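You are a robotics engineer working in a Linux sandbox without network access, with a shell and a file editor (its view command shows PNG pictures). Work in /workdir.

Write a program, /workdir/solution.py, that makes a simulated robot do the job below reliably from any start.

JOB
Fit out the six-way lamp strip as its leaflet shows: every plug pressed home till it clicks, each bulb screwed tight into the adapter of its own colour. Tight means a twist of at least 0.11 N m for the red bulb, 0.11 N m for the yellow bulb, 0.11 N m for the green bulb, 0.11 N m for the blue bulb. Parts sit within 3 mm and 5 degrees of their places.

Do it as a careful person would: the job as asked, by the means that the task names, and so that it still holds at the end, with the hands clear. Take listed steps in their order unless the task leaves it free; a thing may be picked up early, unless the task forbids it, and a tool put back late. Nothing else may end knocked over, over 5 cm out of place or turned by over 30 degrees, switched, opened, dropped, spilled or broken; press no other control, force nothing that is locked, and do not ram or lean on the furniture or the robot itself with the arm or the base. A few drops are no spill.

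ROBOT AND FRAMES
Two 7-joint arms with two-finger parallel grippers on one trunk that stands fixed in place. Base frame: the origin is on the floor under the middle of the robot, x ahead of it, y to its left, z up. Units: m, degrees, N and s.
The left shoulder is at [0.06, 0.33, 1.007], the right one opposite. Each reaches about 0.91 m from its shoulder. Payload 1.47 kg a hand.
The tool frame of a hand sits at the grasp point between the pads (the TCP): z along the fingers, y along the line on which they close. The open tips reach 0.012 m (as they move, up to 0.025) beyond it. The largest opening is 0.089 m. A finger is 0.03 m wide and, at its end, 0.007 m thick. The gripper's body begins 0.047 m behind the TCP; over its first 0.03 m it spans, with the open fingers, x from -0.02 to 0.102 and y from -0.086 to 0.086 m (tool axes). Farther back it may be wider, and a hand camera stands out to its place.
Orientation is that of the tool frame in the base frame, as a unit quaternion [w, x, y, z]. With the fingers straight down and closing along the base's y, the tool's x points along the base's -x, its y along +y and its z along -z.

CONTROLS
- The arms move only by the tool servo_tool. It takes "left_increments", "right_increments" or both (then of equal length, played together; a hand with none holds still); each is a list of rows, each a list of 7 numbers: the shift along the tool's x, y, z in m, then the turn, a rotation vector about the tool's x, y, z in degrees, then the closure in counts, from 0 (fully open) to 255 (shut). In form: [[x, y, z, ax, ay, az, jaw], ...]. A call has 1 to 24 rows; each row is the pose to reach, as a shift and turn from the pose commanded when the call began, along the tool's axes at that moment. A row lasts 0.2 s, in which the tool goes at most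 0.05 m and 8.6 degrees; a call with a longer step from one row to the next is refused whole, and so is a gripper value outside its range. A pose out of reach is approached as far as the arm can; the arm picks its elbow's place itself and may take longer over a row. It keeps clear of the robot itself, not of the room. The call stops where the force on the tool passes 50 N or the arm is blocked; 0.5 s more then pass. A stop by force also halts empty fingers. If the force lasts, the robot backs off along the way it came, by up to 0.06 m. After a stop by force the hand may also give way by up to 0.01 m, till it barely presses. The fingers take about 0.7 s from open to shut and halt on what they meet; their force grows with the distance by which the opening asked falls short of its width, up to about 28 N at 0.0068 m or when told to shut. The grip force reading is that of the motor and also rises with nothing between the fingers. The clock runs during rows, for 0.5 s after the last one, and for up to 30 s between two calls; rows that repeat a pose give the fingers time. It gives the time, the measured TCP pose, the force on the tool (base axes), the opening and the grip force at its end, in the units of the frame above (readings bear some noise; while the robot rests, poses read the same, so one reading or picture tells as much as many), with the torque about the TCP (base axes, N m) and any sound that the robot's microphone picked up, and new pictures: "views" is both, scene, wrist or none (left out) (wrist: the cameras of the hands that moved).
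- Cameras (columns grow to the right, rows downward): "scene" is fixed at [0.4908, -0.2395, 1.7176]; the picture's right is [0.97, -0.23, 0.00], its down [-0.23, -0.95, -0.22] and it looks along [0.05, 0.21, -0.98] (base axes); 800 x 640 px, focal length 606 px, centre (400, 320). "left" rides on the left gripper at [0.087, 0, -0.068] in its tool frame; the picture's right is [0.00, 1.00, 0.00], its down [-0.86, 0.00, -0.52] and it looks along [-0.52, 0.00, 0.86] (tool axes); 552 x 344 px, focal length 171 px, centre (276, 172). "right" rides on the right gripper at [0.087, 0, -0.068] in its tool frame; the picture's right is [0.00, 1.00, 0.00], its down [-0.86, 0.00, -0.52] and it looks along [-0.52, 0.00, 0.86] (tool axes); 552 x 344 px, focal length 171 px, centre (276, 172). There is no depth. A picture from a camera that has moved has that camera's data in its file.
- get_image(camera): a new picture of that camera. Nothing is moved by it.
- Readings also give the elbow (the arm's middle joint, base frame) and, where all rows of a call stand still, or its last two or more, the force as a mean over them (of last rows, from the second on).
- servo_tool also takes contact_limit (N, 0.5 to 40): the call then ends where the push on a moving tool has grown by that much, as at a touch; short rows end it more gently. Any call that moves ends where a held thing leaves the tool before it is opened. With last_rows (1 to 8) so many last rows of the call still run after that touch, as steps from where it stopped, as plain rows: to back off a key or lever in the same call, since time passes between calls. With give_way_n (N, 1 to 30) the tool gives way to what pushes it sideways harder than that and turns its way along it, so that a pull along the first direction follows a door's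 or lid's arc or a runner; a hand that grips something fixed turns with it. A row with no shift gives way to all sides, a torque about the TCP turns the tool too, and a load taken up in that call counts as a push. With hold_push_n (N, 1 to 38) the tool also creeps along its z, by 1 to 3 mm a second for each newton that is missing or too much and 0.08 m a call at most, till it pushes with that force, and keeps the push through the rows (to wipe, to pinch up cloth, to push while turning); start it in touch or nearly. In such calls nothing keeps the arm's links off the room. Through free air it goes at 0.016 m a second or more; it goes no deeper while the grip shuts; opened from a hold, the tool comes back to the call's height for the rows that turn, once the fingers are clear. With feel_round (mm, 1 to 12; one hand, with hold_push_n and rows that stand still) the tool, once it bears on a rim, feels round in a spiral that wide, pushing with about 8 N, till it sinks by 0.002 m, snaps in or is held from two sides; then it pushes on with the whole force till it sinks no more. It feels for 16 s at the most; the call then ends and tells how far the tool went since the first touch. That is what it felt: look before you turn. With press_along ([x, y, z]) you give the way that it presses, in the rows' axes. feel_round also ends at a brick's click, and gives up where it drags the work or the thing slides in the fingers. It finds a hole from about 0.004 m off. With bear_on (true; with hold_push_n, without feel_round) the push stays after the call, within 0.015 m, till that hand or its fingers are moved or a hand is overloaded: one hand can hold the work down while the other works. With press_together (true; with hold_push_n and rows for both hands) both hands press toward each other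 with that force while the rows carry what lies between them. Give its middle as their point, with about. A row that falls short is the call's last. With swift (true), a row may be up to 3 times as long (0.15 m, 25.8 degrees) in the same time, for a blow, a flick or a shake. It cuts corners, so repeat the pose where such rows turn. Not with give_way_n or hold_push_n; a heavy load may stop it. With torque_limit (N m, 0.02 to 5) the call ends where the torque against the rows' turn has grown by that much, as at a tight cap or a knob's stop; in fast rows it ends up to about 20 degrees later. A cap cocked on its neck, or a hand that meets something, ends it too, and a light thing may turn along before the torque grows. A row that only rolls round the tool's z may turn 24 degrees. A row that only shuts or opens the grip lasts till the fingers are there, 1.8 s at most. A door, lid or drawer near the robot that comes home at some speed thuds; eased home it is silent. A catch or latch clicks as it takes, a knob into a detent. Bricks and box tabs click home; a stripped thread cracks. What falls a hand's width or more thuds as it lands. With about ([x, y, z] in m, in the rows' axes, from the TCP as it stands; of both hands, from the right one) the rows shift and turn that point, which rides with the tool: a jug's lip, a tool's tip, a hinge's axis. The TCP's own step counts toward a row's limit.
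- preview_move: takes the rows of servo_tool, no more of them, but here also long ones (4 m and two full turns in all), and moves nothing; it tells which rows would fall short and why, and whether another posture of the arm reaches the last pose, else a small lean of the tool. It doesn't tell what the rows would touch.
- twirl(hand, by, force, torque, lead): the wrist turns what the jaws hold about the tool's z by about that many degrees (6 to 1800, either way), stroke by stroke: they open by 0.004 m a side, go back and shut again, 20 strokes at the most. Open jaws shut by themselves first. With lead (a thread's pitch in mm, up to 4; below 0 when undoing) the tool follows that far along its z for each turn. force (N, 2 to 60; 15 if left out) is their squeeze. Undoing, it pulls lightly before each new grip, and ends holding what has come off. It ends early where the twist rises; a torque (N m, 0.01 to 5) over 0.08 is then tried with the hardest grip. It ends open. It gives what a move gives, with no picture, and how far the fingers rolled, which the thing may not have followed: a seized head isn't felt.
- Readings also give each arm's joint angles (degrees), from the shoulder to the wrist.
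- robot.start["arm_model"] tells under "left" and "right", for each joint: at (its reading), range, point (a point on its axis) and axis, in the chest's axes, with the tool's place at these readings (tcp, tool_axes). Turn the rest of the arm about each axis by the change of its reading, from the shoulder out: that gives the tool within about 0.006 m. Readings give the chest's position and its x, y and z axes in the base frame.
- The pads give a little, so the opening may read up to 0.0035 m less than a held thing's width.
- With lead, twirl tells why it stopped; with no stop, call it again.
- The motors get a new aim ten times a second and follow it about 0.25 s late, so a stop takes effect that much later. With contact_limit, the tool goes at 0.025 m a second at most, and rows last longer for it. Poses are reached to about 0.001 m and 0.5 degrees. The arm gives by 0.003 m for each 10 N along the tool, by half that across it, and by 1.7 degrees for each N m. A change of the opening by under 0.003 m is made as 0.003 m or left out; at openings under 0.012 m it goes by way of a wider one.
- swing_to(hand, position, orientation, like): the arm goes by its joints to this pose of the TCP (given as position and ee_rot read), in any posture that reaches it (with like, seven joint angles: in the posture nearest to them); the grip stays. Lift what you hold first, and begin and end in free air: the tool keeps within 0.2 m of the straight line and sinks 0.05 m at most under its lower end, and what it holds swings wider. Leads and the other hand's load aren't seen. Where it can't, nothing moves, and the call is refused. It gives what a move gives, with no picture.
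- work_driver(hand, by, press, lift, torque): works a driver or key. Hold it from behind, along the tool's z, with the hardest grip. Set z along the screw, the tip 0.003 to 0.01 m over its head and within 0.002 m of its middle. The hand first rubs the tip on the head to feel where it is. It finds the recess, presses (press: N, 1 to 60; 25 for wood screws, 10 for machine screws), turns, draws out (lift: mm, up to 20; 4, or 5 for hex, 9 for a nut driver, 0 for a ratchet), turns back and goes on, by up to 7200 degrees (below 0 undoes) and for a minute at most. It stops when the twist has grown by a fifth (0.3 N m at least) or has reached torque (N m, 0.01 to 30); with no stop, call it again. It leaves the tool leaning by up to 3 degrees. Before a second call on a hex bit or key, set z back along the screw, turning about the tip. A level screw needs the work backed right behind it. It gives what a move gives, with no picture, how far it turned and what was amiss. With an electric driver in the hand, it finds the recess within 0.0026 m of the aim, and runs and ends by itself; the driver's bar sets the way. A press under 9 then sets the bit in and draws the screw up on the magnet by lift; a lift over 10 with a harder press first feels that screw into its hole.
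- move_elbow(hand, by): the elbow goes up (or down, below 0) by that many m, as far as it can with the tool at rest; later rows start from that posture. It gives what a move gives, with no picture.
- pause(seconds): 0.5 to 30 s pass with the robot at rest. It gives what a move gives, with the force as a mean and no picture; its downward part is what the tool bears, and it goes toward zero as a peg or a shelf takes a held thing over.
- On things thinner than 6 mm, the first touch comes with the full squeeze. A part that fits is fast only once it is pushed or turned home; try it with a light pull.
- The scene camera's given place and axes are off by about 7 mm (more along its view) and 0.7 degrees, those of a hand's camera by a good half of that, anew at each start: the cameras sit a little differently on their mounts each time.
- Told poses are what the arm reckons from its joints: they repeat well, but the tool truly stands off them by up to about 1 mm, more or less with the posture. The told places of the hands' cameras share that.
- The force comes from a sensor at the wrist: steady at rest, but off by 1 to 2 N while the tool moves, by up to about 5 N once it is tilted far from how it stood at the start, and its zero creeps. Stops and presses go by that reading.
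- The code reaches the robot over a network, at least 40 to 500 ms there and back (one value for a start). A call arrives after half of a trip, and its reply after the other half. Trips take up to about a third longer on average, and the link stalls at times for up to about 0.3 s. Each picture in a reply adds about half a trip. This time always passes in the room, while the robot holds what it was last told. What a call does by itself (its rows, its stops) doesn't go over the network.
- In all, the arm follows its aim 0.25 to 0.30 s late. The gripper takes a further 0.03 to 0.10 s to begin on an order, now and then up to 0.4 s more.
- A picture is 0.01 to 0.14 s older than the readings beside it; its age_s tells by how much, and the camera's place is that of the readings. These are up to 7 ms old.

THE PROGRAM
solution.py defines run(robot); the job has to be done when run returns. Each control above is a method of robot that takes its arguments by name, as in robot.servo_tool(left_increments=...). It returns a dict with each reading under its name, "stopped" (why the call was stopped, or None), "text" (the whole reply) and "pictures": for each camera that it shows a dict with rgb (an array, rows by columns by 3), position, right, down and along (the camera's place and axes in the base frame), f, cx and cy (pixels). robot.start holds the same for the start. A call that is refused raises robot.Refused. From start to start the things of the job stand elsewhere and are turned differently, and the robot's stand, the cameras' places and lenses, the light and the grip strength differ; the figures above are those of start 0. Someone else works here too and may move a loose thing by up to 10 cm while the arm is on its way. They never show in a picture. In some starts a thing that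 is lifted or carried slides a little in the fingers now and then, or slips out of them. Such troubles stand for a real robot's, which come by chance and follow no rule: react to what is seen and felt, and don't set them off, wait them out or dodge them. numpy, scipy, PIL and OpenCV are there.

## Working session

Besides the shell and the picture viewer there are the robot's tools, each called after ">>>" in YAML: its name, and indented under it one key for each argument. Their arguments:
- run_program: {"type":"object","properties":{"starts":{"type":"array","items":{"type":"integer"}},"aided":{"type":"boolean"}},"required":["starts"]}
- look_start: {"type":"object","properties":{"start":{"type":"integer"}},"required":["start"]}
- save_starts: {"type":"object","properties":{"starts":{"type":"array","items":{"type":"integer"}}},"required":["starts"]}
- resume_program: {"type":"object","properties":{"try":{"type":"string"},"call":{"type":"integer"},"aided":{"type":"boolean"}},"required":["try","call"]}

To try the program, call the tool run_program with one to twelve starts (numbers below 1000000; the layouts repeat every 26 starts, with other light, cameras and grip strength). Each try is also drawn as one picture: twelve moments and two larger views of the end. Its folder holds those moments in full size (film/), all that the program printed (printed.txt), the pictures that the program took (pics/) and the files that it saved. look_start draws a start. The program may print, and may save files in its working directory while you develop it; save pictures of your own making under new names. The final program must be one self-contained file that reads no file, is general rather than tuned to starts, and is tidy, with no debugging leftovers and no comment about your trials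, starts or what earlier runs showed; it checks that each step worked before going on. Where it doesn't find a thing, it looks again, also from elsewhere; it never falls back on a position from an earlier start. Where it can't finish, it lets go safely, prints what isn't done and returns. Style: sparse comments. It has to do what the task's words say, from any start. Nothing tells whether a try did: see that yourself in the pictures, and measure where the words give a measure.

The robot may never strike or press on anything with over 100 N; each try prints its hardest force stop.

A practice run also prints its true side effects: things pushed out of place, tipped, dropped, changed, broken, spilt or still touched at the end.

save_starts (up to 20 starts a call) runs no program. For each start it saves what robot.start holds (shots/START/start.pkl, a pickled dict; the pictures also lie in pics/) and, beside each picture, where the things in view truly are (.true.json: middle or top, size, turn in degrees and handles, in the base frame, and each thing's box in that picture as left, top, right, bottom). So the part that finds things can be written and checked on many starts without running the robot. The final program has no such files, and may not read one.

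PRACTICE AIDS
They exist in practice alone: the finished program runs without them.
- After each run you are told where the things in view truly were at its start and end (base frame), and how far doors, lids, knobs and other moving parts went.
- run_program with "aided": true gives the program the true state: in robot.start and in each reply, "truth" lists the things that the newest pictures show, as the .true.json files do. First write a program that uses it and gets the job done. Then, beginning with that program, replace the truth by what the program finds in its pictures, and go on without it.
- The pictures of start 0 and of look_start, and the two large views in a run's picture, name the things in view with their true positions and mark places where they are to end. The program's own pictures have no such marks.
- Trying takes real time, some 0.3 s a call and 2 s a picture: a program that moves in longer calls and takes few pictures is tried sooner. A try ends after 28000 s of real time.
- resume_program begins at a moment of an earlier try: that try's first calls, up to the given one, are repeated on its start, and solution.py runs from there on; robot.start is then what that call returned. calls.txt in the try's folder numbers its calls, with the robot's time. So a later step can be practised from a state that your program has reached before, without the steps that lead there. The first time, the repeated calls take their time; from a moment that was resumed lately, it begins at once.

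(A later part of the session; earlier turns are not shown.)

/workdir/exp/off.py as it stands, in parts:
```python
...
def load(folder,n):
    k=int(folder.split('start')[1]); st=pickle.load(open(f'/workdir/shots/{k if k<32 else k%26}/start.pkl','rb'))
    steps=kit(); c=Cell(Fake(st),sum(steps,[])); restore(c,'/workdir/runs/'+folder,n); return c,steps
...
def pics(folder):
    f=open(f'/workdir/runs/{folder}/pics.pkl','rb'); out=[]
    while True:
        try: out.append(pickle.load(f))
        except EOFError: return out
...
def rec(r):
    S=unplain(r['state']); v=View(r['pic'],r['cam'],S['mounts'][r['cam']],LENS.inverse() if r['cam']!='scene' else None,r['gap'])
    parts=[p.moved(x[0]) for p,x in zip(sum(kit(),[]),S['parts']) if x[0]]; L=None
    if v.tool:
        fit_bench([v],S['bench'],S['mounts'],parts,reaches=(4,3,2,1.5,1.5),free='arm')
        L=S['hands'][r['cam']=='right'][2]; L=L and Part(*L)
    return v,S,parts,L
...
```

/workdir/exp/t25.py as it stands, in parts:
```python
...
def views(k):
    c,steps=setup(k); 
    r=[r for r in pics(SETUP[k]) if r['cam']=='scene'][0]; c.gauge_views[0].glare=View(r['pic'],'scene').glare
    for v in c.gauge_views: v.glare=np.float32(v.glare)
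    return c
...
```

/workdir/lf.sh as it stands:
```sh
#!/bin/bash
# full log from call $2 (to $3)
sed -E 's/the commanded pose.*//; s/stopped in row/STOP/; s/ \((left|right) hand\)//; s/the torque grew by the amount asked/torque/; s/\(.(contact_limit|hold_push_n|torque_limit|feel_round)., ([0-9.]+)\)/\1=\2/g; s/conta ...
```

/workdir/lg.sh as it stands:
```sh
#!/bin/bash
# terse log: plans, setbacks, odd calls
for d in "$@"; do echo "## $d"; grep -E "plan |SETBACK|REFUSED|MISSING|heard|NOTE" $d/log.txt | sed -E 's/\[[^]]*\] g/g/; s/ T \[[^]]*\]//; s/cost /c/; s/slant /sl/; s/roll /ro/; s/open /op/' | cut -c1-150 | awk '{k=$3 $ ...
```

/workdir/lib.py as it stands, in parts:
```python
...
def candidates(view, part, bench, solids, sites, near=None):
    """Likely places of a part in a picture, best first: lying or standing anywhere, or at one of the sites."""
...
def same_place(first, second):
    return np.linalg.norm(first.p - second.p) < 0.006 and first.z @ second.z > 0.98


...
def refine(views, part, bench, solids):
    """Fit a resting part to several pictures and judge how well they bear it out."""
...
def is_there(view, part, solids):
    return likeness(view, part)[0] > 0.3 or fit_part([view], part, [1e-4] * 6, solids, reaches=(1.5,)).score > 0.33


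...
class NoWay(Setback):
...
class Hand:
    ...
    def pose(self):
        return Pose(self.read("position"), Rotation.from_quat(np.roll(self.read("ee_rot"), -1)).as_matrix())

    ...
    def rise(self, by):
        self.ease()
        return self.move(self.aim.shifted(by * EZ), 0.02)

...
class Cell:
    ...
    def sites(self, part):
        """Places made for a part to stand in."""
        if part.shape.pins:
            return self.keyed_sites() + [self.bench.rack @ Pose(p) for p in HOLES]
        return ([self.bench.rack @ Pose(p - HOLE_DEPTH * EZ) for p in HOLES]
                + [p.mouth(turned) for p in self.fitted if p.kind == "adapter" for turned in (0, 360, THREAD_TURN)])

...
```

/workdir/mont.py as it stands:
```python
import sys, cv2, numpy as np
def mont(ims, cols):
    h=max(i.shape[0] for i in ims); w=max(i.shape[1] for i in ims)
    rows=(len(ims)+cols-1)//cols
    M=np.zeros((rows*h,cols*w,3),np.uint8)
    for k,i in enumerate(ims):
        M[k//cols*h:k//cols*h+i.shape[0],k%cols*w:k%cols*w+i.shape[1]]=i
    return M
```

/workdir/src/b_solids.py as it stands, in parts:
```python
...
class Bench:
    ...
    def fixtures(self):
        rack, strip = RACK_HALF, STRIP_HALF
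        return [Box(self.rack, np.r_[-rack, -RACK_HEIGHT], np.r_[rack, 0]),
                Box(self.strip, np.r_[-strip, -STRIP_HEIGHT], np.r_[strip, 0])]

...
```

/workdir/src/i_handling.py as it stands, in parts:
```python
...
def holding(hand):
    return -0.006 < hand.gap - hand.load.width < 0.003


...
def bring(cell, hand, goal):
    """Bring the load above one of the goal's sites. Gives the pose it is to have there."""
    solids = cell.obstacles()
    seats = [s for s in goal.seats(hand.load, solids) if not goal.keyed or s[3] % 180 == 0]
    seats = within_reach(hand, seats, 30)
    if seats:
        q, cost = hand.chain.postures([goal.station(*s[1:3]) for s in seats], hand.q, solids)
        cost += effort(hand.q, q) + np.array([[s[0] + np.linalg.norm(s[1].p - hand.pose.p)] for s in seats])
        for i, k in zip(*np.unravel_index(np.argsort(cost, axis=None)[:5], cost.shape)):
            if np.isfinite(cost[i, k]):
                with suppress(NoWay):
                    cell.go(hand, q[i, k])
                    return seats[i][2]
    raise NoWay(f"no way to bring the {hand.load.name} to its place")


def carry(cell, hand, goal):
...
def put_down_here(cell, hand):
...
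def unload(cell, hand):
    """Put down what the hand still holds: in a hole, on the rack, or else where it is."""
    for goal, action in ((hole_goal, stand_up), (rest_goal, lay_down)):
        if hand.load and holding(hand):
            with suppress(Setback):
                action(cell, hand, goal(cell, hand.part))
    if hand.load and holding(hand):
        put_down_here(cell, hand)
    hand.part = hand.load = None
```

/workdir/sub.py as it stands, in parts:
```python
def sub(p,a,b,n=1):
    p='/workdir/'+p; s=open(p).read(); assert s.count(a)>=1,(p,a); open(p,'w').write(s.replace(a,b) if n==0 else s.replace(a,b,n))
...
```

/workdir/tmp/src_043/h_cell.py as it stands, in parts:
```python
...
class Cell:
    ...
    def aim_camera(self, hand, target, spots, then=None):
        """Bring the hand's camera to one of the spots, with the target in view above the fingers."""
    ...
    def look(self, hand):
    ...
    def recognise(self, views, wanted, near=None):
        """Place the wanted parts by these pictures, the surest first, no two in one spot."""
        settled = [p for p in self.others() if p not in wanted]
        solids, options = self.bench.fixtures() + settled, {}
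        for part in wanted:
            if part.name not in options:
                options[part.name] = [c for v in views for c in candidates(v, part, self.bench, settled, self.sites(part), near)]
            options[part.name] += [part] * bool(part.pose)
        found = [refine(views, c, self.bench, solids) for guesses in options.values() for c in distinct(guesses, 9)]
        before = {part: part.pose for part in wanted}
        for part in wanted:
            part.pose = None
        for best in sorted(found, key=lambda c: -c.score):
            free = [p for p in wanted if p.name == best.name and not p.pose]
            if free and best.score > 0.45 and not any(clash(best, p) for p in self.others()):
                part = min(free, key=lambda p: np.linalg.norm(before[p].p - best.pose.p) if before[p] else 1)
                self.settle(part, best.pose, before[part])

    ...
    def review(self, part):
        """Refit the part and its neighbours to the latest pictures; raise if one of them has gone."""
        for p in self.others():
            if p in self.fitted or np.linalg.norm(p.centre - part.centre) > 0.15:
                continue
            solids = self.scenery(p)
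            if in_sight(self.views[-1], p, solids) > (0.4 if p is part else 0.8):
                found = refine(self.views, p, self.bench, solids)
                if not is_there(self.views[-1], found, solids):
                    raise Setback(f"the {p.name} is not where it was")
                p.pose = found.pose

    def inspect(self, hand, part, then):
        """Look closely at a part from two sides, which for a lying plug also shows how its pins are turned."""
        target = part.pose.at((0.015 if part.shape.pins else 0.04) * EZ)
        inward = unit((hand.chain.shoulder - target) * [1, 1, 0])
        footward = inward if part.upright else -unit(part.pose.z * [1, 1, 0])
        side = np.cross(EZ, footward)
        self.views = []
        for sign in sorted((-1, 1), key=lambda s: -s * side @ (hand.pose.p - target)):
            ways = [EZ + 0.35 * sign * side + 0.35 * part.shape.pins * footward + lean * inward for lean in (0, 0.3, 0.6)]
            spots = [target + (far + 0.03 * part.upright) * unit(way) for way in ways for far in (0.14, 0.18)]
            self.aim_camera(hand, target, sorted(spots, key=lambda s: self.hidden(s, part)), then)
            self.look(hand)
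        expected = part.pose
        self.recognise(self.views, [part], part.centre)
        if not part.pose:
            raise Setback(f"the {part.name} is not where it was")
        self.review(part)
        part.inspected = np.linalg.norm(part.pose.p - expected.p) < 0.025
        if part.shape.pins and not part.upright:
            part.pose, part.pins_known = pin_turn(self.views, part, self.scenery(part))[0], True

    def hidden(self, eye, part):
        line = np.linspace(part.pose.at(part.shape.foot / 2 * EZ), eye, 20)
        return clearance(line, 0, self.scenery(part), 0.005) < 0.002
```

View /workdir/tmp/a.png

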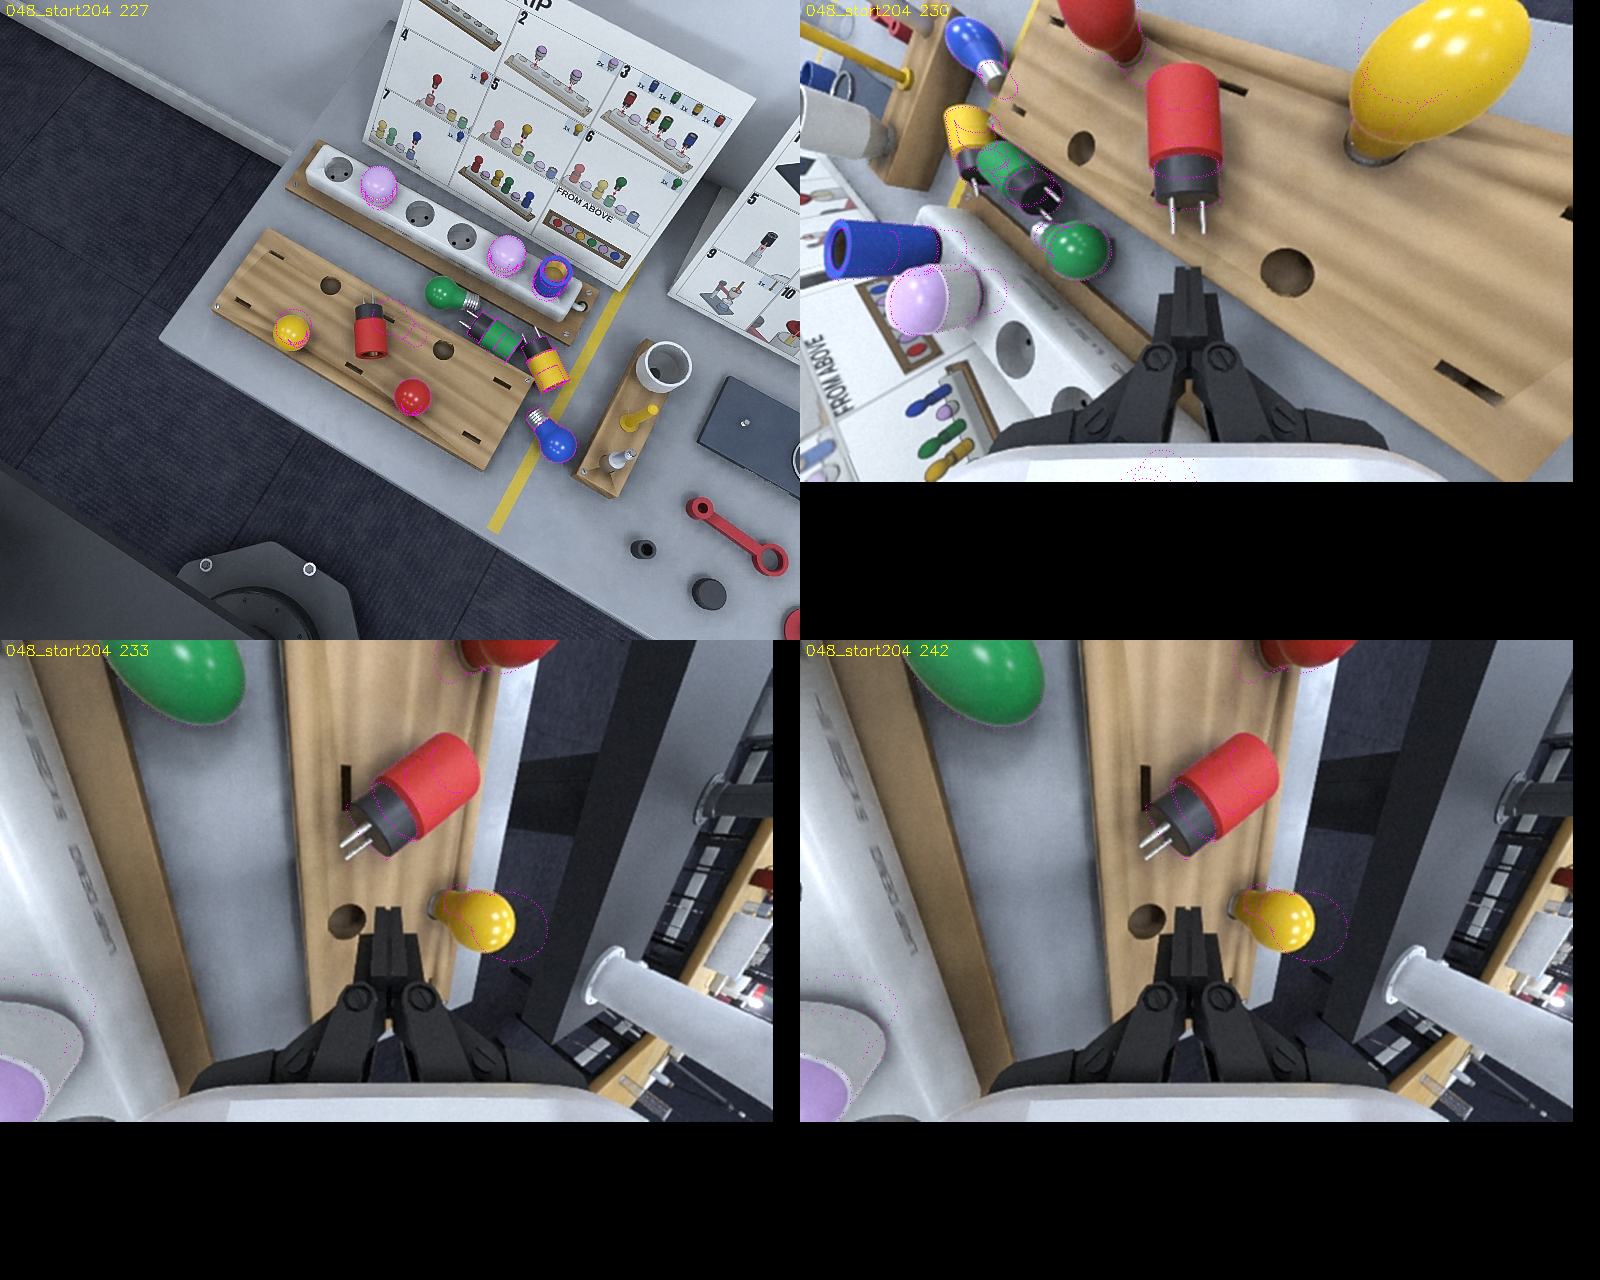

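```bash
cd /workdir && for s in 201 206 209 202; do ./lg.sh runs/048_start$s | grep -B3 -A2 SETBACK; echo; done | cut -c1-140
```

```text
51 115 NOTE pick night light left c1.41 END op85 ->14
65 140 plan stand_up 0 night light left c3.13 sl74 ro0 op59 3.0s
69 146 NOTE pick night light left c3.36 sl74 d5 op59 ->19
79 166 SETBACK no way to bring the night light to its place
84 173 REFUSED swing_to left [-11 -34  79 170 107 -26  45] [369.6 256.4 929. ] it found no way ther
89 181 plan stand_up 0 night light right c3.51 sl-50 ro-0 op59 3.4s
--
     274 545.3 l servo 8 ('hold_push_n', 32) g 40.3 F [-3.7, 1.6, 27.6]  heard: snap
277 551 plan lay_down 0 green adapter left c1.98 sl2 ro-0 op89 5.9s
284 565 NOTE pick green adapter left c1.90 END op89 ->14
287 572 SETBACK the red bulb is not where it was
290 578 plan lay_down 0 red adapter left c2.92 sl-90 ro0 op89 5.6s
297 596 NOTE pick red adapter left c2.27 END op89 ->14
--
375 748 NOTE pick green adapter right c0.90 sl-78 d10 op53 ->14
393 781 plan stand_up 0 green adapter right c4.42 sl-66 ro0 op53 1.0s
397 786 NOTE pick green adapter right c4.59 sl-66 d-0 op53 ->19
405 802 SETBACK no way to bring the green adapter to its place
413 812 plan stand_up 0 green adapter right c6.07 sl-66 ro-0 op53 1.0s
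418 822 NOTE pick green adapter right c5.36 sl-66 d3 op53 ->19

50 146 NOTE pick night light left c1.11 sl58 d11 op59 ->19
66 180 plan plug_in 30 night light left c0.93 sl0 ro0 op59 1.9s
66 180 NOTE pick night light left c0.93 sl0 d5 op59 ->31
74 196 SETBACK the fingers did not get hold of the night light
77 200 plan plug_in 30 night light left c2.05 sl0 ro0 op59 5.4s
77 200 NOTE pick night light left c2.05 sl0 d6 op59 ->31

## runs/048_start209
10 16 plan stand_up 0 green bulb left c3.05 sl-50 ro-0 op57 1.1s
19 49 SETBACK out of the arm's reach
23 55 plan stand_up 0 green bulb left c4.15 sl-50 ro10 op53 2.4s
27 68 SETBACK out of the arm's reach
31 74 plan stand_up 0 green bulb left c4.70 sl-50 ro0 op57 2.6s
35 87 SETBACK out of the arm's reach
39 93 NOTE boxed [] 4s
39 93 plan lay_down 0 night light right c2.57 sl-90 ro0 op81 3.4s

66 159 plan lay_down 0 night light right c2.98 sl102 ro0 op78 2.7s
71 167 NOTE pick night light right c2.96 END op81 ->14
84 192 plan stand_up 0 night light right c1.13 sl-50 ro0 op59 0.7s
88 197 SETBACK the green bulb is not where it was
91 201 plan stand_up 0 night light right c2.35 sl-50 ro-0 op59 1.3s
96 213 NOTE pick night light right c1.91 sl-50 d6 op59 ->19
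```

```bash
cd /workdir && cat exp/off.py; cat exp/t25.py; for d in runs/048_start*; do echo -n "$d "; grep -E "NOTE (screwed|bore)" $d/log.txt | awk '{ if($4=="bore") printf "%s ",$5; else printf "(%s) ",$7}'; echo; done
```

```text
import sys,json,pickle,time,os; sys.path.insert(0,'/workdir')
exec(open('/workdir/lib.py').read()); exec(open('/workdir/exp/dev.py').read())
from PIL import Image
from mont import mont
class Fake:
    Refused=KeyError
    def __init__(s,st): s.start=st
def load(folder,n):
    k=int(folder.split('start')[1]); st=pickle.load(open(f'/workdir/shots/{k if k<32 else k%26}/start.pkl','rb'))
    steps=kit(); c=Cell(Fake(st),sum(steps,[])); restore(c,'/workdir/runs/'+folder,n); return c,steps
def show(pl): return f'{pl.hand.name[0]} c{pl.cost:.1f} sl{slant(pl)} ro{np.degrees(np.arcsin(pl.tool.R[2,1])):.0f} op{pl.opening*1e3:.0f}' if pl else 'NONE'
def pics(folder):
    f=open(f'/workdir/runs/{folder}/pics.pkl','rb'); out=[]
    while True:
        try: out.append(pickle.load(f))
        except EOFError: return out
_st=pickle.load(open('/workdir/shots/0/start.pkl','rb')); LENS=Hand(Fake(_st),'left',_st).lens
def rec(r):
    S=unplain(r['state']); v=View(r['pic'],r['cam'],S['mounts'][r['cam']],LENS.inverse() if r['cam']!='scene' else None,r['gap'])
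    parts=[p.moved(x[0]) for p,x in zip(sum(kit(),[]),S['parts']) if x[0]]; L=None
    if v.tool:
        fit_bench([v],S['bench'],S['mounts'],parts,reaches=(4,3,2,1.5,1.5),free='arm')
        L=S['hands'][r['cam']=='right'][2]; L=L and Part(*L)
    return v,S,parts,L
import glob,re
SETUP={k:(f'028_start{k}' if os.path.exists(f'/workdir/runs/028_start{k}') else f'027_start{k}' if 7<=k<=18 else f'024_start{k}') for k in range(26)}
def first(folder): return min(int(re.findall(r'cp(\d+)',f)[0]) for f in glob.glob(f'/workdir/runs/{folder}/cp*.pkl'))
def setup(k): return load(SETUP[k],first(SETUP[k]))
def truth(k):
    d=json.load(open(f'/workdir/shots/{k}/pics/000_scene.true.json')); return d if isinstance(d,list) else d.get('things',d)
# offline: recognise on set-up views for layouts; report errors
from off import *
import builtins
def views(k):
    c,steps=setup(k); 
    r=[r for r in pics(SETUP[k]) if r['cam']=='scene'][0]; c.gauge_views[0].glare=View(r['pic'],'scene').glare
    for v in c.gauge_views: v.glare=np.float32(v.glare)
    return c
def report(k,c,tag=''):
    T=truth(k); bad=[]
    for p in c.parts:
        if not p.pose: bad.append(p.name+' MISSING'); continue
        m=p.pose.at(EZ*(p.shape.top+p.shape.foot)/2); t=min([t for t in T if t['name']==tname(p)],key=lambda t:np.linalg.norm(m-t['centre']))
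        e=(m-t['centre'])*1e3; tl=angle_between(p.pose.z,EZ)
        if np.abs(e).max()>4 or abs(tl-t['tilt'])>10: bad.append(f"{p.name} {np.rint(e)} tilt {tl:.0f}/{t['tilt']}")
    print(k,tag,'; '.join(bad),flush=True)
if __name__=='__main__':
  for k in map(int,sys.argv[1:]):
    c=views(k)
    for p in c.parts: p.pose=None
    c.recognise(c.gauge_views,c.parts); report(k,c,'all  ')
    for p in c.parts: p.pose=None
    c.recognise(c.gauge_views[:1],c.parts); report(k,c,'scene')
runs/048_start200 0.151 (711) 0.168 (711) 0.159 (713) 0.148 (707) 
runs/048_start201 0.168 (712) 0.152 (709) 0.165 (713) 0.170 (712) 
runs/048_start202 0.151 (712) 0.161 (712) 0.150 (710) 0.141 (710) 
runs/048_start203 0.158 (710) 0.182 (711) 0.159 (710) 0.155 (709) 
runs/048_start204 
runs/048_start205 0.166 (711) 0.179 (713) 0.163 (712) 0.162 (711) 
runs/048_start206 0.171 (712) 0.160 (713) 0.159 (712) 0.158 (711) 
runs/048_start207 0.157 (711) 0.160 (712) 0.161 (710) 0.162 (711) 
runs/048_start208 0.159 (711) 0.199 (714) 0.162 (711) 0.169 (711) 
runs/048_start209 0.158 (709) 0.166 (711) 0.159 (711) 0.163 (710) 
runs/048_start210 0.151 (711) 0.153 (709) 0.162 (709) 0.172 (714) 
runs/048_start211 0.159 (710) 0.153 (707) 0.155 (712) 0.167 (710) 
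```

```bash
cd /workdir && W=170 ./lf.sh 048_start201 69 89 | grep -v found; echo; W=170 ./lf.sh 048_start201 397 413 | grep -v found; echo; W=170 ./lf.sh 048_start206 66 75 | grep -v found; echo; W=170 ./lf.sh 048_start209 10 27 | grep -v found
```

```text
69 146 look 35 drift [-0.1 -0. -0. ]
69 146 0.4s
69 146 review night light [449.1 -20.2 777.8] tilt 89
69 146 inspect night light [449.1 -20.2 777.8] tilt 89
69 146 NOTE pick night light left cost 3.36 sl74 d5 op59 ->19
70 149.5 l servo 1 [481.5 6.3 844.6] g 59.7 F [-0.4,-0.4,-0.1] T [0.08,-0.05,-0.03] 
71 151.7 l swing 0 [453.2 5.1 872.7] g 59.7 F [-1.1,-0.4,0.0] T [0.03,-0.09,0.12] [ 10 5 30 138 64 14 -19]
72 153.9 l swing 0 [424.5 4.8 872.9] g 59.7 F [-0.8,-0.2,0.1] T [0.02,-0.08,0.04] [ -6 44 73 105 123 -56 42]
73 154.8 l swing 0 [424.3 4.1 842.1] g 59.7 F [-0.8,-0.2,-0.1] T [0.0,-0.09,0.04] [ -5 46 70 107 120 -52 44]
74 155 look 11 drift [ 0. 0. -0.]
74 155 review night light [448.7 -19.7 777.1] tilt 90
75 156.1 l servo 1 [424.1 6.6 840.7] g 59.7 F [-0.7,-0.3,0.1] T [0.03,-0.07,0.04] 
76 159.2 l servo 12 cl=6 [433.3 -3.5 792.4] g 59.7 F [-1.0,0.2,0.6] T [-0.03,-0.09,0.04] 
77 160.7 l servo 1 [433.3 -3.4 792.7] g 46.7 F [-0.9,0.1,0.5] T [-0.02,-0.1,0.03] 
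78 166.1 l servo 24 [433.6 -4.2 838.8] g 46.7 F [-0.8,-0.4,-0.5] T [0.05,-0.09,0.05] 
79 166 look 21 drift [-0.1 -0.4 -0. ]
79 166 load [-5.6 -0. 17.8] [ 55.3 0. -15. ] night light [449.6 -20.7 823. ] tilt 91
79 166 SETBACK no way to bring the night light to its place
79 166 == checkpoint
80 167.5 l swing 0 [433.8 -1.4 817.6] g 46.7 F [-1.2,-0.2,-0.3] T [0.03,-0.15,0.07] [ -5 50 68 104 120 -50 42]
81 168 look 14 drift [-0. 0. 0.]
81 168 load [-6. -0.1 18.2] [ 55.3 -0. -15. ] night light [449.2 -18.8 801.3] tilt 90
82 170.4 l servo 13 cl=3 [433.2 -1.1 792.8] g 46.7 F [-0.9,0.0,0.8] T [0.0,-0.07,0.04] STOP 10: force; 
82 170 lower -> 0.1
83 171.4 l servo 1 [433.2 -1.1 792.7] g 53.6 F [-0.9,-0.2,0.3] T [0.03,-0.09,0.05] 
84 172.6 l servo 3 [433.1 -0.8 845.4] g 53.6 F [-0.9,-0.1,0.2] T [0.02,-0.1,0.04] 
85 174.9 l swing 0 [ 502. 343.4 1005.2] g 53.6 F [-1.1,0.9,-0.5] T [-0.05,-0.17,-0.15] [-38 -6 65 135 110 -42 37]
86 176.2 l swing 0 [ 467.8 447.1 1005.1] g 53.6 F [-0.2,0.6,0.1] T [-0.07,-0.04,-0.09] [-43 -29 52 156 90 -15 40]
87 177.9 l swing 0 [ 408.5 534.9 1004.5] g 53.6 F [-0.5,0.6,0.0] T [-0.08,-0.05,-0.07] [-60 -43 30 158 60 29 44]
88 180.6 l swing 0 [ 72.8 660.1 1097.4] g 53.6 F [-0.6,0.4,0.2] T [-0.06,-0.08,0.0] [-96 -28 6 122 3 86 57]
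89 181 3.9s
89 181 == checkpoint
89 181 plan stand_up 0 night light right cost 3.51 slant -50 roll -0 open 59 3.4s

397 786 look 39 drift [-0.1 -0.1 -0.2]
397 786 0.7s
397 786 review green adapter [601.4 -84.5 773.2] tilt 89
397 786 inspect green adapter [601.4 -84.5 773.2] tilt 89
397 786 NOTE pick green adapter right cost 4.59 sl-66 d-0 op53 ->19
398 788.6 r servo 1 [ 628.7 -106.9 842.9] g 52.8 F [0.0,-0.1,0.2] T [0.02,0.0,-0.01] 
399 790.4 r swing 0 [ 633.3 -132. 838.4] g 52.8 F [-0.3,0.1,0.3] T [-0.03,-0.03,-0.02] [ 6 38 6 86 23 63 -138]
400 790 look 52 drift [ 0.1 0. -0.2]
400 790 review green adapter [602. -85.1 773.4] tilt 90
401 791.6 r servo 1 [ 633.8 -133. 837.2] g 52.8 F [-0.3,0.1,0.2] T [-0.02,-0.06,-0.02] 
402 794.6 r servo 12 cl=6 [ 625.5 -113.1 792.6] g 52.8 F [-0.4,-0.2,0.4] T [0.01,-0.06,-0.04] 
403 796.4 r servo 1 [ 625.6 -113.1 792.7] g 40.9 F [-0.5,-0.2,0.5] T [-0.01,-0.07,-0.04] 
404 801.8 r servo 24 [ 625.2 -113.2 838.1] g 40.9 F [-0.6,0.0,0.1] T [-0.04,-0.1,-0.04] 
405 802 look 62 drift [ 0.1 -0. -0.4]
405 802 load [ 7.2 -0. 24.6] [-52.2 0. -23.6] green adapter [601.7 -84.8 818.5] tilt 89
405 802 SETBACK no way to bring the green adapter to its place
405 802 == checkpoint
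406 803.0 r swing 0 [ 626.7 -113.1 818.3] g 40.9 F [-0.3,0.2,0.2] T [-0.07,-0.07,-0.01] [ 8 42 7 84 22 64 -135]
407 803 look 54 drift [-0. 0.3 -0.2]
407 803 load [ 7.3 -0.1 24.4] [-52.1 0. -23.8] green adapter [602.3 -85.3 798.7] tilt 90
408 806.0 r servo 13 cl=3 [ 626.5 -113.6 792.5] g 40.9 F [-0.2,0.0,0.4] T [0.01,-0.05,-0.04] STOP 10: force; 
408 806 lower -> -0.9
409 807.0 r servo 1 [ 626.5 -113.7 792.4] g 48.1 F [-0.3,0.3,0.7] T [-0.09,-0.05,-0.01] 
410 808.2 r servo 3 [ 626.8 -113.6 840.5] g 48.1 F [-0.5,0.4,-0.2] T [-0.05,-0.05,-0.03] 
411 810.4 r swing 0 [ 255.1 -548.1 1019.9] g 48.1 F [-0.9,0.0,0.6] T [-0.02,-0.12,-0.06] [ -54 -16 1 123 6 96 -123]
412 812.0 r swing 0 [ 71.2 -659.8 1096.7] g 48.1 F [-0.2,-0.3,0.2] T [0.06,-0.02,-0.02] [ -86 -28 -1 122 -1 86 -119]
413 812 1.8s
413 812 == checkpoint
413 812 plan stand_up 0 green adapter right cost 6.07 slant -66 roll -0 open 53 1.0s

66 180.0 l servo 3 [494.8 -76.2 842.8] g 54.4 F [-1.2,-0.8,0.4] T [0.12,-0.05,0.17] 
66 180 == checkpoint
66 180 plan plug_in 30 night light left cost 0.93 slant 0 roll 0 open 59 1.9s
66 180 NOTE pick night light left cost 0.93 sl0 d5 op59 ->31
67 182.9 l servo 1 [494.9 -76.5 842.9] g 59.0 F [-1.2,-0.4,0.2] T [0.07,-0.07,0.14] 
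68 185.0 l swing 0 [497.1 -78.3 873.6] g 59.0 F [-1.2,-0.5,0.0] T [0.06,-0.12,0.11] [ 37 18 4 132 -6 -12 -37]
69 187.9 l swing 0 [502.8 -84.8 873.2] g 59.0 F [-0.3,0.0,0.0] T [0.01,-0.05,0.0] [ 37 32 8 90 -5 59 -134]
70 188.9 l swing 0 [503. -85.5 851.7] g 59.0 F [0.1,0.1,-0.2] T [-0.01,0.0,0.01] [ 37 33 8 91 -6 56 -133]
71 189 look 59 drift [-0.1 -0. -0.2]
71 189 review night light [503.3 -84.2 771.1] tilt 0
72 190.5 l servo 1 [503.7 -84.7 851.3] g 59.0 F [-0.2,0.1,-0.2] T [-0.01,-0.02,0.0] 
73 193.5 l servo 12 cl=6 [503.2 -85. 812.7] g 59.0 F [-0.6,0.1,-0.4] T [0.0,-0.09,0.0] STOP 11: force; 
74 195.6 l servo 6 [503.8 -83.9 864.2] g 59.0 F [-0.3,0.1,0.2] T [0.0,-0.04,0.0] 
74 196 SETBACK the fingers did not get hold of the night light
74 196 == checkpoint
75 197.8 l swing 0 [ 296. 429.9 1003.8] g 59.0 F [0.7,0.0,0.1] T [0.03,0.09,-0.03] [ -23 -19 1 129 -1 98 -122]

10 16 gauge right [ 384.4 -330.4 753.5] -90.1 [ 0. 180.1 25. ] [-0.2 1.3 0.2 -4.7 -3.3 -3.3] [292,238,155] 1.0s
10 16 15.0s
10 16 == checkpoint
10 16 plan stand_up 0 green bulb left cost 3.05 slant -50 roll -0 open 57 1.1s
11 37.1 r swing 0 [ 128.3 -615.7 1071.7] g 88.7 F [-0.1,-0.1,0.1] T [0.01,-0.01,-0.01] [-62 -31 -8 127 -7 90 127]
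12 38.2 r swing 0 [ 72. -660.3 1096.9] g 88.7 F [0.0,-0.3,-0.1] T [0.03,0.0,0.0] [-72 -29 -12 122 -6 86 126]
13 41.3 l swing 0 [370.6 280.7 989.8] g 88.7 F [0.0,0.1,0.2] T [-0.01,0.01,-0.01] [ -4 -11 9 124 5 91 -94]
14 43.2 l swing 0 [ 478. -165.1 900.2] g 88.7 F [0.3,0.6,0.1] T [-0.08,0.04,-0.01] [ 30 33 19 88 9 51 -80]
16 45.6 l swing 0 [ 430.2 -324.1 889. ] g 88.7 F [0.0,0.5,0.0] T [-0.08,0.01,-0.01] [ 50 42 11 86 9 21 -40]
17 46 gauge left [ 384.7 -330.1 753.3] -90.02 [ -0. 180.1 25. ] [ 6.1 -1.9 6.8 4.4 0.1 4.3] [290,238,155,208,179] 0.7s
18 48.8 l swing 0 [ 255.5 -238.8 835.5] g 88.7 F [0.0,0.2,-0.2] T [-0.05,0.01,0.0] [ 56 25 14 114 27 25 -14]
19 49 look 32 drift [0.2 0.3 0.1]
19 49 SETBACK out of the arm's reach
19 49 == checkpoint
20 51.0 l swing 0 [301.9 30.5 906.5] g 88.7 F [0.1,0.2,0.2] T [-0.01,0.03,-0.01] [ 25 -8 18 135 21 60 -26]
21 53.4 l swing 0 [ 189.3 474.6 1025.5] g 88.7 F [0.1,0.2,-0.1] T [-0.02,0.03,0.0] [-46 -37 -4 138 1 101 -45]
22 55.0 l swing 0 [ 72.1 660.1 1096.8] g 88.7 F [0.2,0.0,-0.2] T [-0.01,0.01,0.01] [-80 -28 -6 122 -3 86 -57]
23 55 3.9s
23 55 == checkpoint
23 55 plan stand_up 0 green bulb left cost 4.15 slant -50 roll 10 open 53 2.4s
24 64.6 l swing 0 [282.3 220.2 952.3] g 88.7 F [0.0,0.1,0.4] T [0.0,0.0,-0.02] [ 2 -25 13 141 14 86 -31]
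25 66.7 l swing 0 [ 256.3 -240.3 861.8] g 88.7 F [0.0,0.6,-0.1] T [-0.09,0.0,-0.01] [ 51 23 18 113 21 29 -9]
26 67.8 l swing 0 [ 255.8 -240.7 832.3] g 88.7 F [0.2,0.4,0.2] T [-0.05,0.02,-0.01] [ 51 27 18 113 22 25 -11]
27 68 look 31 drift [0.2 0.2 0.1]
27 68 SETBACK out of the arm's reach
27 68 == checkpoint
```

```bash
cd /workdir && export PYTHONPATH=$PYTHONPATH:exp OMP_NUM_THREADS=1; cat > exp/t50.py <<'E'
from off import *
f='048_start204'
R={r['n']:r for r in pics(f)}
for n,cp in ((227,224),(236,233),(245,242),(65,62)):
    c,steps=load(f,cp); v,S,parts,L=rec(R[n])
    for name in ('yellow bulb','red bulb'):
        p=[p for p in c.parts if p.name==name][0]
        cs=candidates(v,p,c.bench,c.fitted,c.sites(p))+[p]
        print(n,name,[(np.rint(x.centre*1e3).astype(int).tolist(),round(x.score,3)) for x in (refine([v],k,c.bench,c.bench.fixtures()+c.fitted) for k in cs) if x.score>.45])
E
python3 exp/t50.py
```

```text
227 yellow bulb [([483, 99, 807], np.float64(0.804)), ([488, 106, 782], np.float64(0.802)), ([489, 108, 776], np.float64(0.676)), ([625, -192, 751], np.float64(0.607)), ([602, -190, 807], np.float64(0.578)), ([618, -196, 751], np.float64(0.574)), ([487, 104, 788], np.float64(0.77))]
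227 red bulb [([496, -66, 782], np.float64(0.938)), ([492, -68, 807], np.float64(0.802)), ([497, -66, 776], np.float64(0.636)), ([530, 15, 775], np.float64(0.634)), ([530, 16, 776], np.float64(0.61)), ([531, 15, 807], np.float64(0.582)), ([495, -67, 788], np.float64(0.932))]
236 yellow bulb [([483, 99, 807], np.float64(0.817)), ([488, 106, 782], np.float64(0.805)), ([489, 108, 776], np.float64(0.672)), ([610, -190, 782], np.float64(0.577)), ([624, -192, 751], np.float64(0.592)), ([602, -190, 807], np.float64(0.578)), ([483, 99, 807], np.float64(0.814))]
236 red bulb [([496, -66, 782], np.float64(0.938)), ([492, -68, 807], np.float64(0.835)), ([497, -66, 776], np.float64(0.65)), ([530, 15, 775], np.float64(0.633)), ([530, 16, 776], np.float64(0.608)), ([532, 14, 807], np.float64(0.609)), ([496, -66, 782], np.float64(0.938))]
245 yellow bulb [([483, 99, 807], np.float64(0.794)), ([488, 106, 782], np.float64(0.803)), ([489, 108, 776], np.float64(0.68)), ([624, -192, 751], np.float64(0.59)), ([618, -196, 751], np.float64(0.571)), ([602, -190, 807], np.float64(0.572)), ([483, 99, 807], np.float64(0.795))]
245 red bulb [([496, -66, 782], np.float64(0.938)), ([492, -68, 807], np.float64(0.803)), ([497, -66, 776], np.float64(0.652)), ([530, 15, 775], np.float64(0.625)), ([530, 16, 776], np.float64(0.611)), ([531, 15, 807], np.float64(0.582)), ([496, -66, 782], np.float64(0.938))]
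65 yellow bulb [([496, 108, 782], np.float64(0.913)), ([491, 101, 807], np.float64(0.829)), ([497, 109, 776], np.float64(0.679)), ([624, -192, 751], np.float64(0.59)), ([610, -190, 782], np.float64(0.563)), ([618, -196, 751], np.float64(0.568)), ([496, 107, 784], np.float64(0.911))]
65 red bulb [([495, -66, 784], np.float64(0.933)), ([492, -68, 807], np.float64(0.824)), ([497, -66, 776], np.float64(0.646)), ([560, 201, 776], np.float64(0.634)), ([558, 200, 776], np.float64(0.602)), ([549, 188, 807], np.float64(0.606)), ([495, -67, 788], np.float64(0.926))]
```

```bash
cd /workdir && export PYTHONPATH=$PYTHONPATH:exp OMP_NUM_THREADS=1; cp -r src tmp/src_048; python3 - <<'E'
from sub import *
sub('src/h_cell.py','''        for part in wanted:
            part.pose = None
        for best in sorted(found, key=lambda c: -c.score):
''','''        for part in wanted:
            part.pose = None

        def merit(c):
            """A picture may leave the depth open; then a part is likelier where it was, or in a place made for it."""
            stays = any(p.name == c.name and pose and same_place(pose, c.pose) for p, pose in before.items())
            housed = c.upright and any(np.linalg.norm(site.p - c.pose.p) < 0.012 for site in self.sites(c))
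            return c.score + 0.03 * stays + 0.05 * housed

        for best in sorted(found, key=merit, reverse=True):
''')
sub('src/h_cell.py','''                if not is_there(self.views[-1], found, solids):
                    raise''','''                if not is_there(self.views[-1], found, solids):
                    self.recognise(self.views, [p], p.centre)
                    raise''')
sub('src/h_cell.py','''            self.aim_camera(hand, target, sorted(spots, key=lambda s: self.hidden(s, part)), then)
            self.look(hand)
        expected''','''            with suppress(NoWay):
                self.aim_camera(hand, target, sorted(spots, key=lambda s: self.hidden(s, part)), then)
                self.look(hand)
        if not self.views:
            raise NoWay(f"no way to look at the {part.name}")
        expected''')
sub('src/i_handling.py','''    if hand.load and holding(hand):
        put_down_here(cell, hand)
    hand.part''','''    if hand.load and hand.gap > 0.003:
        put_down_here(cell, hand)
    elif hand.load:
        hand.rise(0.04)
    hand.part''')
E
python3 build.py exp/dev.py; (python3 exp/t25.py 0 1 2 3 4 5 6 7 8 9 10 11 12 > tmp/o0.txt & python3 exp/t25.py 13 14 15 16 17 18 19 20 21 22 23 24 25 > tmp/o1.txt; wait; cat tmp/o0.txt tmp/o1.txt | awk 'NF>2')
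```

```text
0 scene yellow bulb [-0.  2. -6.] tilt 78/77
2 scene night light [-0.  1.  0.] tilt 90/73; green adapter [-0.  1. -3.] tilt 90/76
3 scene green bulb [-0.  2. -5.] tilt 0/0
4 all   red bulb [-1. -0. -2.] tilt 79/89
4 scene red bulb [-0.  0. -3.] tilt 78/89
8 scene yellow bulb [ 1.  1. -5.] tilt 0/0
9 scene yellow adapter [ 1.  0. -3.] tilt 90/76
11 scene yellow adapter [ 1.  1. -6.] tilt 90/96; blue adapter [ 3.  1. -8.] tilt 91/98
12 all   red bulb [ 0. -1. -5.] tilt 78/89; yellow bulb [-1.  1. -6.] tilt 0/0; green bulb [-2. -1. -3.] tilt 78/89
12 scene red bulb [ 0. -1. -6.] tilt 78/89; yellow bulb [-1.  2. -6.] tilt 0/0; green bulb [-3.  0. -6.] tilt 78/89
13 all   red bulb [ 2. -1. -3.] tilt 78/90
13 scene red bulb [ 2. -0. -4.] tilt 78/90
16 all   night light MISSING; blue bulb [ 1. -0. -5.] tilt 0/0
16 scene night light MISSING; red adapter [11. -1.  0.] tilt 90/90; blue bulb [ 2. -1. -5.] tilt 0/0
17 all   yellow bulb [-1. -0. -2.] tilt 78/89
17 scene yellow bulb [-1.  1. -3.] tilt 78/89
19 scene yellow adapter [-2.  4. -7.] tilt 91/97
21 scene red bulb [ 1. -0. -6.] tilt 0/0
22 scene red bulb [-1. -1. -6.] tilt 0/0
23 all   yellow bulb [ 0. -0. -1.] tilt 78/89
23 scene yellow bulb [ 1. -1. -5.] tilt 78/89
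24 all   yellow bulb [ 0.  0. -3.] tilt 78/89
24 scene yellow bulb [ 1.  0. -4.] tilt 78/89
```

```bash
cd /workdir && for d in runs/0[34]*_start*; do [ -f $d/log.txt ] || continue; n=$(grep -cE "SETBACK.*(slipped|held up|sliding)" $d/log.txt); [ $n -gt 0 ] && echo "$d $n $(grep -E 'SETBACK.*(slipped|held up|sliding)' $d/log.txt | cut -d' ' -f1,4-8 | tr '\n' ';' | cut -c1-200)"; done; ls -d runs/0[34]*_start* | wc -l; grep -c . runs/028_start16/log.txt; grep MISSING runs/0*_start16/log.txt runs/0*_start68/log.txt | head
```

```text
runs/035_start71 12 198 the yellow adapter slipped from;280 the yellow adapter slipped from;369 the yellow adapter slipped from;389 the yellow adapter slipped from;408 the yellow adapter slipped from;430 the yellow adapt
runs/036_start71 8 216 the yellow adapter slipped from;302 the yellow adapter slipped from;394 the yellow adapter slipped from;412 the yellow adapter slipped from;413 the arm was held up;432 the yellow adapter slipped f
runs/036_start79 1 191 the arm was held up;
runs/036_start81 1 89 the arm was held up;
runs/041_start19 1 31 the yellow adapter slipped from;
runs/041_start71 1 30 the yellow adapter slipped from;
runs/041_start97 1 24 the yellow adapter slipped from;
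runs/046_start71 3 23 the yellow adapter slipped from;43 the yellow adapter slipped from;63 the yellow adapter slipped from;
runs/046_start97 2 25 the yellow adapter slipped from;49 the yellow adapter slipped from;
runs/048_start204 4 62 the arm was held up:;224 the red adapter slipped from;277 the yellow adapter slipped from;278 the arm was held up:;
79
runs/027_start16/log.txt:10 16   found night light MISSINGgrep: runs/028_start16/log.txt: No such file or directory
```

```bash
cd /workdir && W=170 ./lf.sh 036_start79 183 194 | grep -v found; grep -m1 gauge runs/036_start79/log.txt | cut -c1-120; echo; W=170 ./lf.sh 036_start81 83 91 | grep -v found; ./lg.sh runs/048_start204 | tail -22
```

```text
183 356.7 l servo 1 [ 366.6 -144.9 810. ] g 48.8 F [0.3,-0.1,0.7] T [-0.03,-0.02,-0.02] 
184 359.7 l swing 0 [ 285.9 -205.4 815.3] g 48.8 F [0.4,-0.3,0.7] T [0.02,0.05,0.0] [ 53 44 20 80 -14 73 -34]
185 360.9 l swing 0 [ 272.2 -215.1 815.8] g 48.8 F [0.1,-0.5,0.6] T [0.05,0.01,-0.01] [ 58 44 18 79 -19 73 -15]
186 361 look 44 drift [-0.2 -0.4 -0.6]
186 361 review yellow adapter [ 276.1 -170.9 749.9] tilt 89 ERR [-0.9 0.1 -0.1] tilt 90 yaw 85.0 pins 166/83
187 364.1 l servo 12 cl=6 [ 273.5 -203. 768. ] g 48.8 F [0.2,-0.5,0.8] T [0.05,0.02,0.01] 
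188 365.6 l servo 1 [ 273.4 -203. 768.2] g 40.9 F [0.4,-0.5,0.6] T [0.05,0.04,0.02] 
189 367.8 l servo 5 cl=7 [ 273.8 -202.5 807.6] g 40.9 F [0.0,-0.4,0.0] T [0.04,-0.01,0.0] 
190 368 look 42 drift [-0.3 -0.4 -0.6]
190 368 load [-7.3 -0.1 20.1] [ 55. -0. -16.2] yellow adapter [ 275.4 -170.1 789.2] tilt 89 ERR [-0.6 0.9 -0.8] tilt 90 yaw 6.0 pins 165/83
191 370.3 l swing 0 [ 352.7 -219.4 864. ] g 0.0 F [0.8,-0.1,0.8] T [0.05,0.13,-0.08] [ 50 23 10 119 -20 8 -4] stopped: the held thing left the tool; 
191 370 SETBACK the arm was held up
191 370 == checkpoint
192 372.8 l swing 0 [288.8 329. 991.3] g 0.0 F [0.1,-0.4,0.6] T [0.04,-0.02,-0.01] [ 2 -39 4 145 -4 86 -29] heard: thud,thud,thud
193 375.5 l swing 0 [ 72.5 659.5 1097.1] g 0.0 F [0.1,-0.6,0.6] T [0.08,0.02,-0.01] [-58 -31 -21 122 -11 87 -48]
194 376 2.5s
10 15 gauge right [ 384.1 -329.7  753.5] -89.81 [ -0. 180.  25.] [ 5.1  1.4 -4.4 -1.6  0.  -1.1] [304, 239, 158] 1.0s

83 287.9 r swing 0 [ 311.8 -374. 970.6] g 58.8 F [0.0,-0.4,0.4] T [0.04,-0.04,-0.03] [ -4 -2 -13 122 6 106 -32]
84 290.3 r swing 0 [ 71.1 -659.7 1096.9] g 58.8 F [-0.1,-0.2,0.0] T [0.03,0.01,0.0] [-72 -29 -12 122 -6 86 -54]
85 290 2.1s
86 295.7 r swing 0 [ 375.2 -221.7 948.3] g 58.8 F [-0.1,-0.2,0.2] T [0.03,-0.02,0.0] [ 10 -14 0 133 14 76 -115]
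87 297.0 r swing 0 [410.8 -72.7 905.9] g 58.8 F [0.2,-0.2,0.1] T [0.04,0.02,0.0] [ 21 1 9 126 18 58 -132]
88 297 look 108 drift [ 0.1 -0.4 -0.3]
88 297 0.5s
88 297 == checkpoint
88 297 plan lay_down 0 night light right cost 1.60 slant 102 roll 0 open 59 6.3s
89 306.2 r swing 0 [478.6 94.3 793.1] g 58.8 F [0.4,0.0,0.4] T [-0.01,0.03,0.03] [ 19 36 20 105 37 39 -148] stops so far: 1,the hardest at 50 N stopped: the force on the 
89 306 SETBACK the arm was held up
89 306 == checkpoint
90 308.7 r swing 0 [ 175.1 -228. 959.1] g 58.8 F [0.2,-0.3,0.3] T [0.02,-0.01,-0.02] [ -16 -25 14 150 26 108 -129] heard: thud,thud stops so far: 1,the hardest at 50 N
91 310.9 r swing 0 [ 71.2 -659.6 1097.6] g 58.8 F [0.0,-0.1,-0.1] T [0.01,0.01,0.01] [ -70 -29 -13 122 -6 87 -113] stops so far: 1,the hardest at 50 N
406 912 plan lay_down 0 green adapter left c4.40 sl-173 ro-2 op89 1.6s
410 922 NOTE pick green adapter left c4.59 END op89 ->14
424 952 plan stand_up 0 green adapter left c1.07 sl74 ro0 op53 0.4s
428 957 NOTE pick green adapter left c1.08 sl74 d11 op53 ->19
446 990 plan plug_in 30 green adapter left c1.72 sl12 ro0 op53 3.2s
446 990 NOTE pick green adapter left c1.72 sl12 d3 op53 ->31
     474 1060.7 l servo 8 ('hold_push_n', 32) g 40.4 F [-1.7, 0.0, 1.4]  heard: snap stops so far: 1, the hardest at 50 N stopped in row 7 (left hand)
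479 1069   found yellow adapter MISSING
481 1075   found yellow adapter MISSING
483 1077   found yellow adapter MISSING
488 1086   found yellow adapter MISSING
490 1090   found yellow adapter MISSING
493 1095   found yellow adapter MISSING
495 1099   found yellow adapter MISSING
497 1102   found yellow adapter MISSING
502 1111   found yellow adapter MISSING
504 1114   found yellow adapter MISSING
507 1120   found yellow adapter MISSING
509 1125   found yellow adapter MISSING
511 1128   found yellow adapter MISSING
516 1138   found yellow adapter MISSING
518 1142   found yellow adapter MISSING
```

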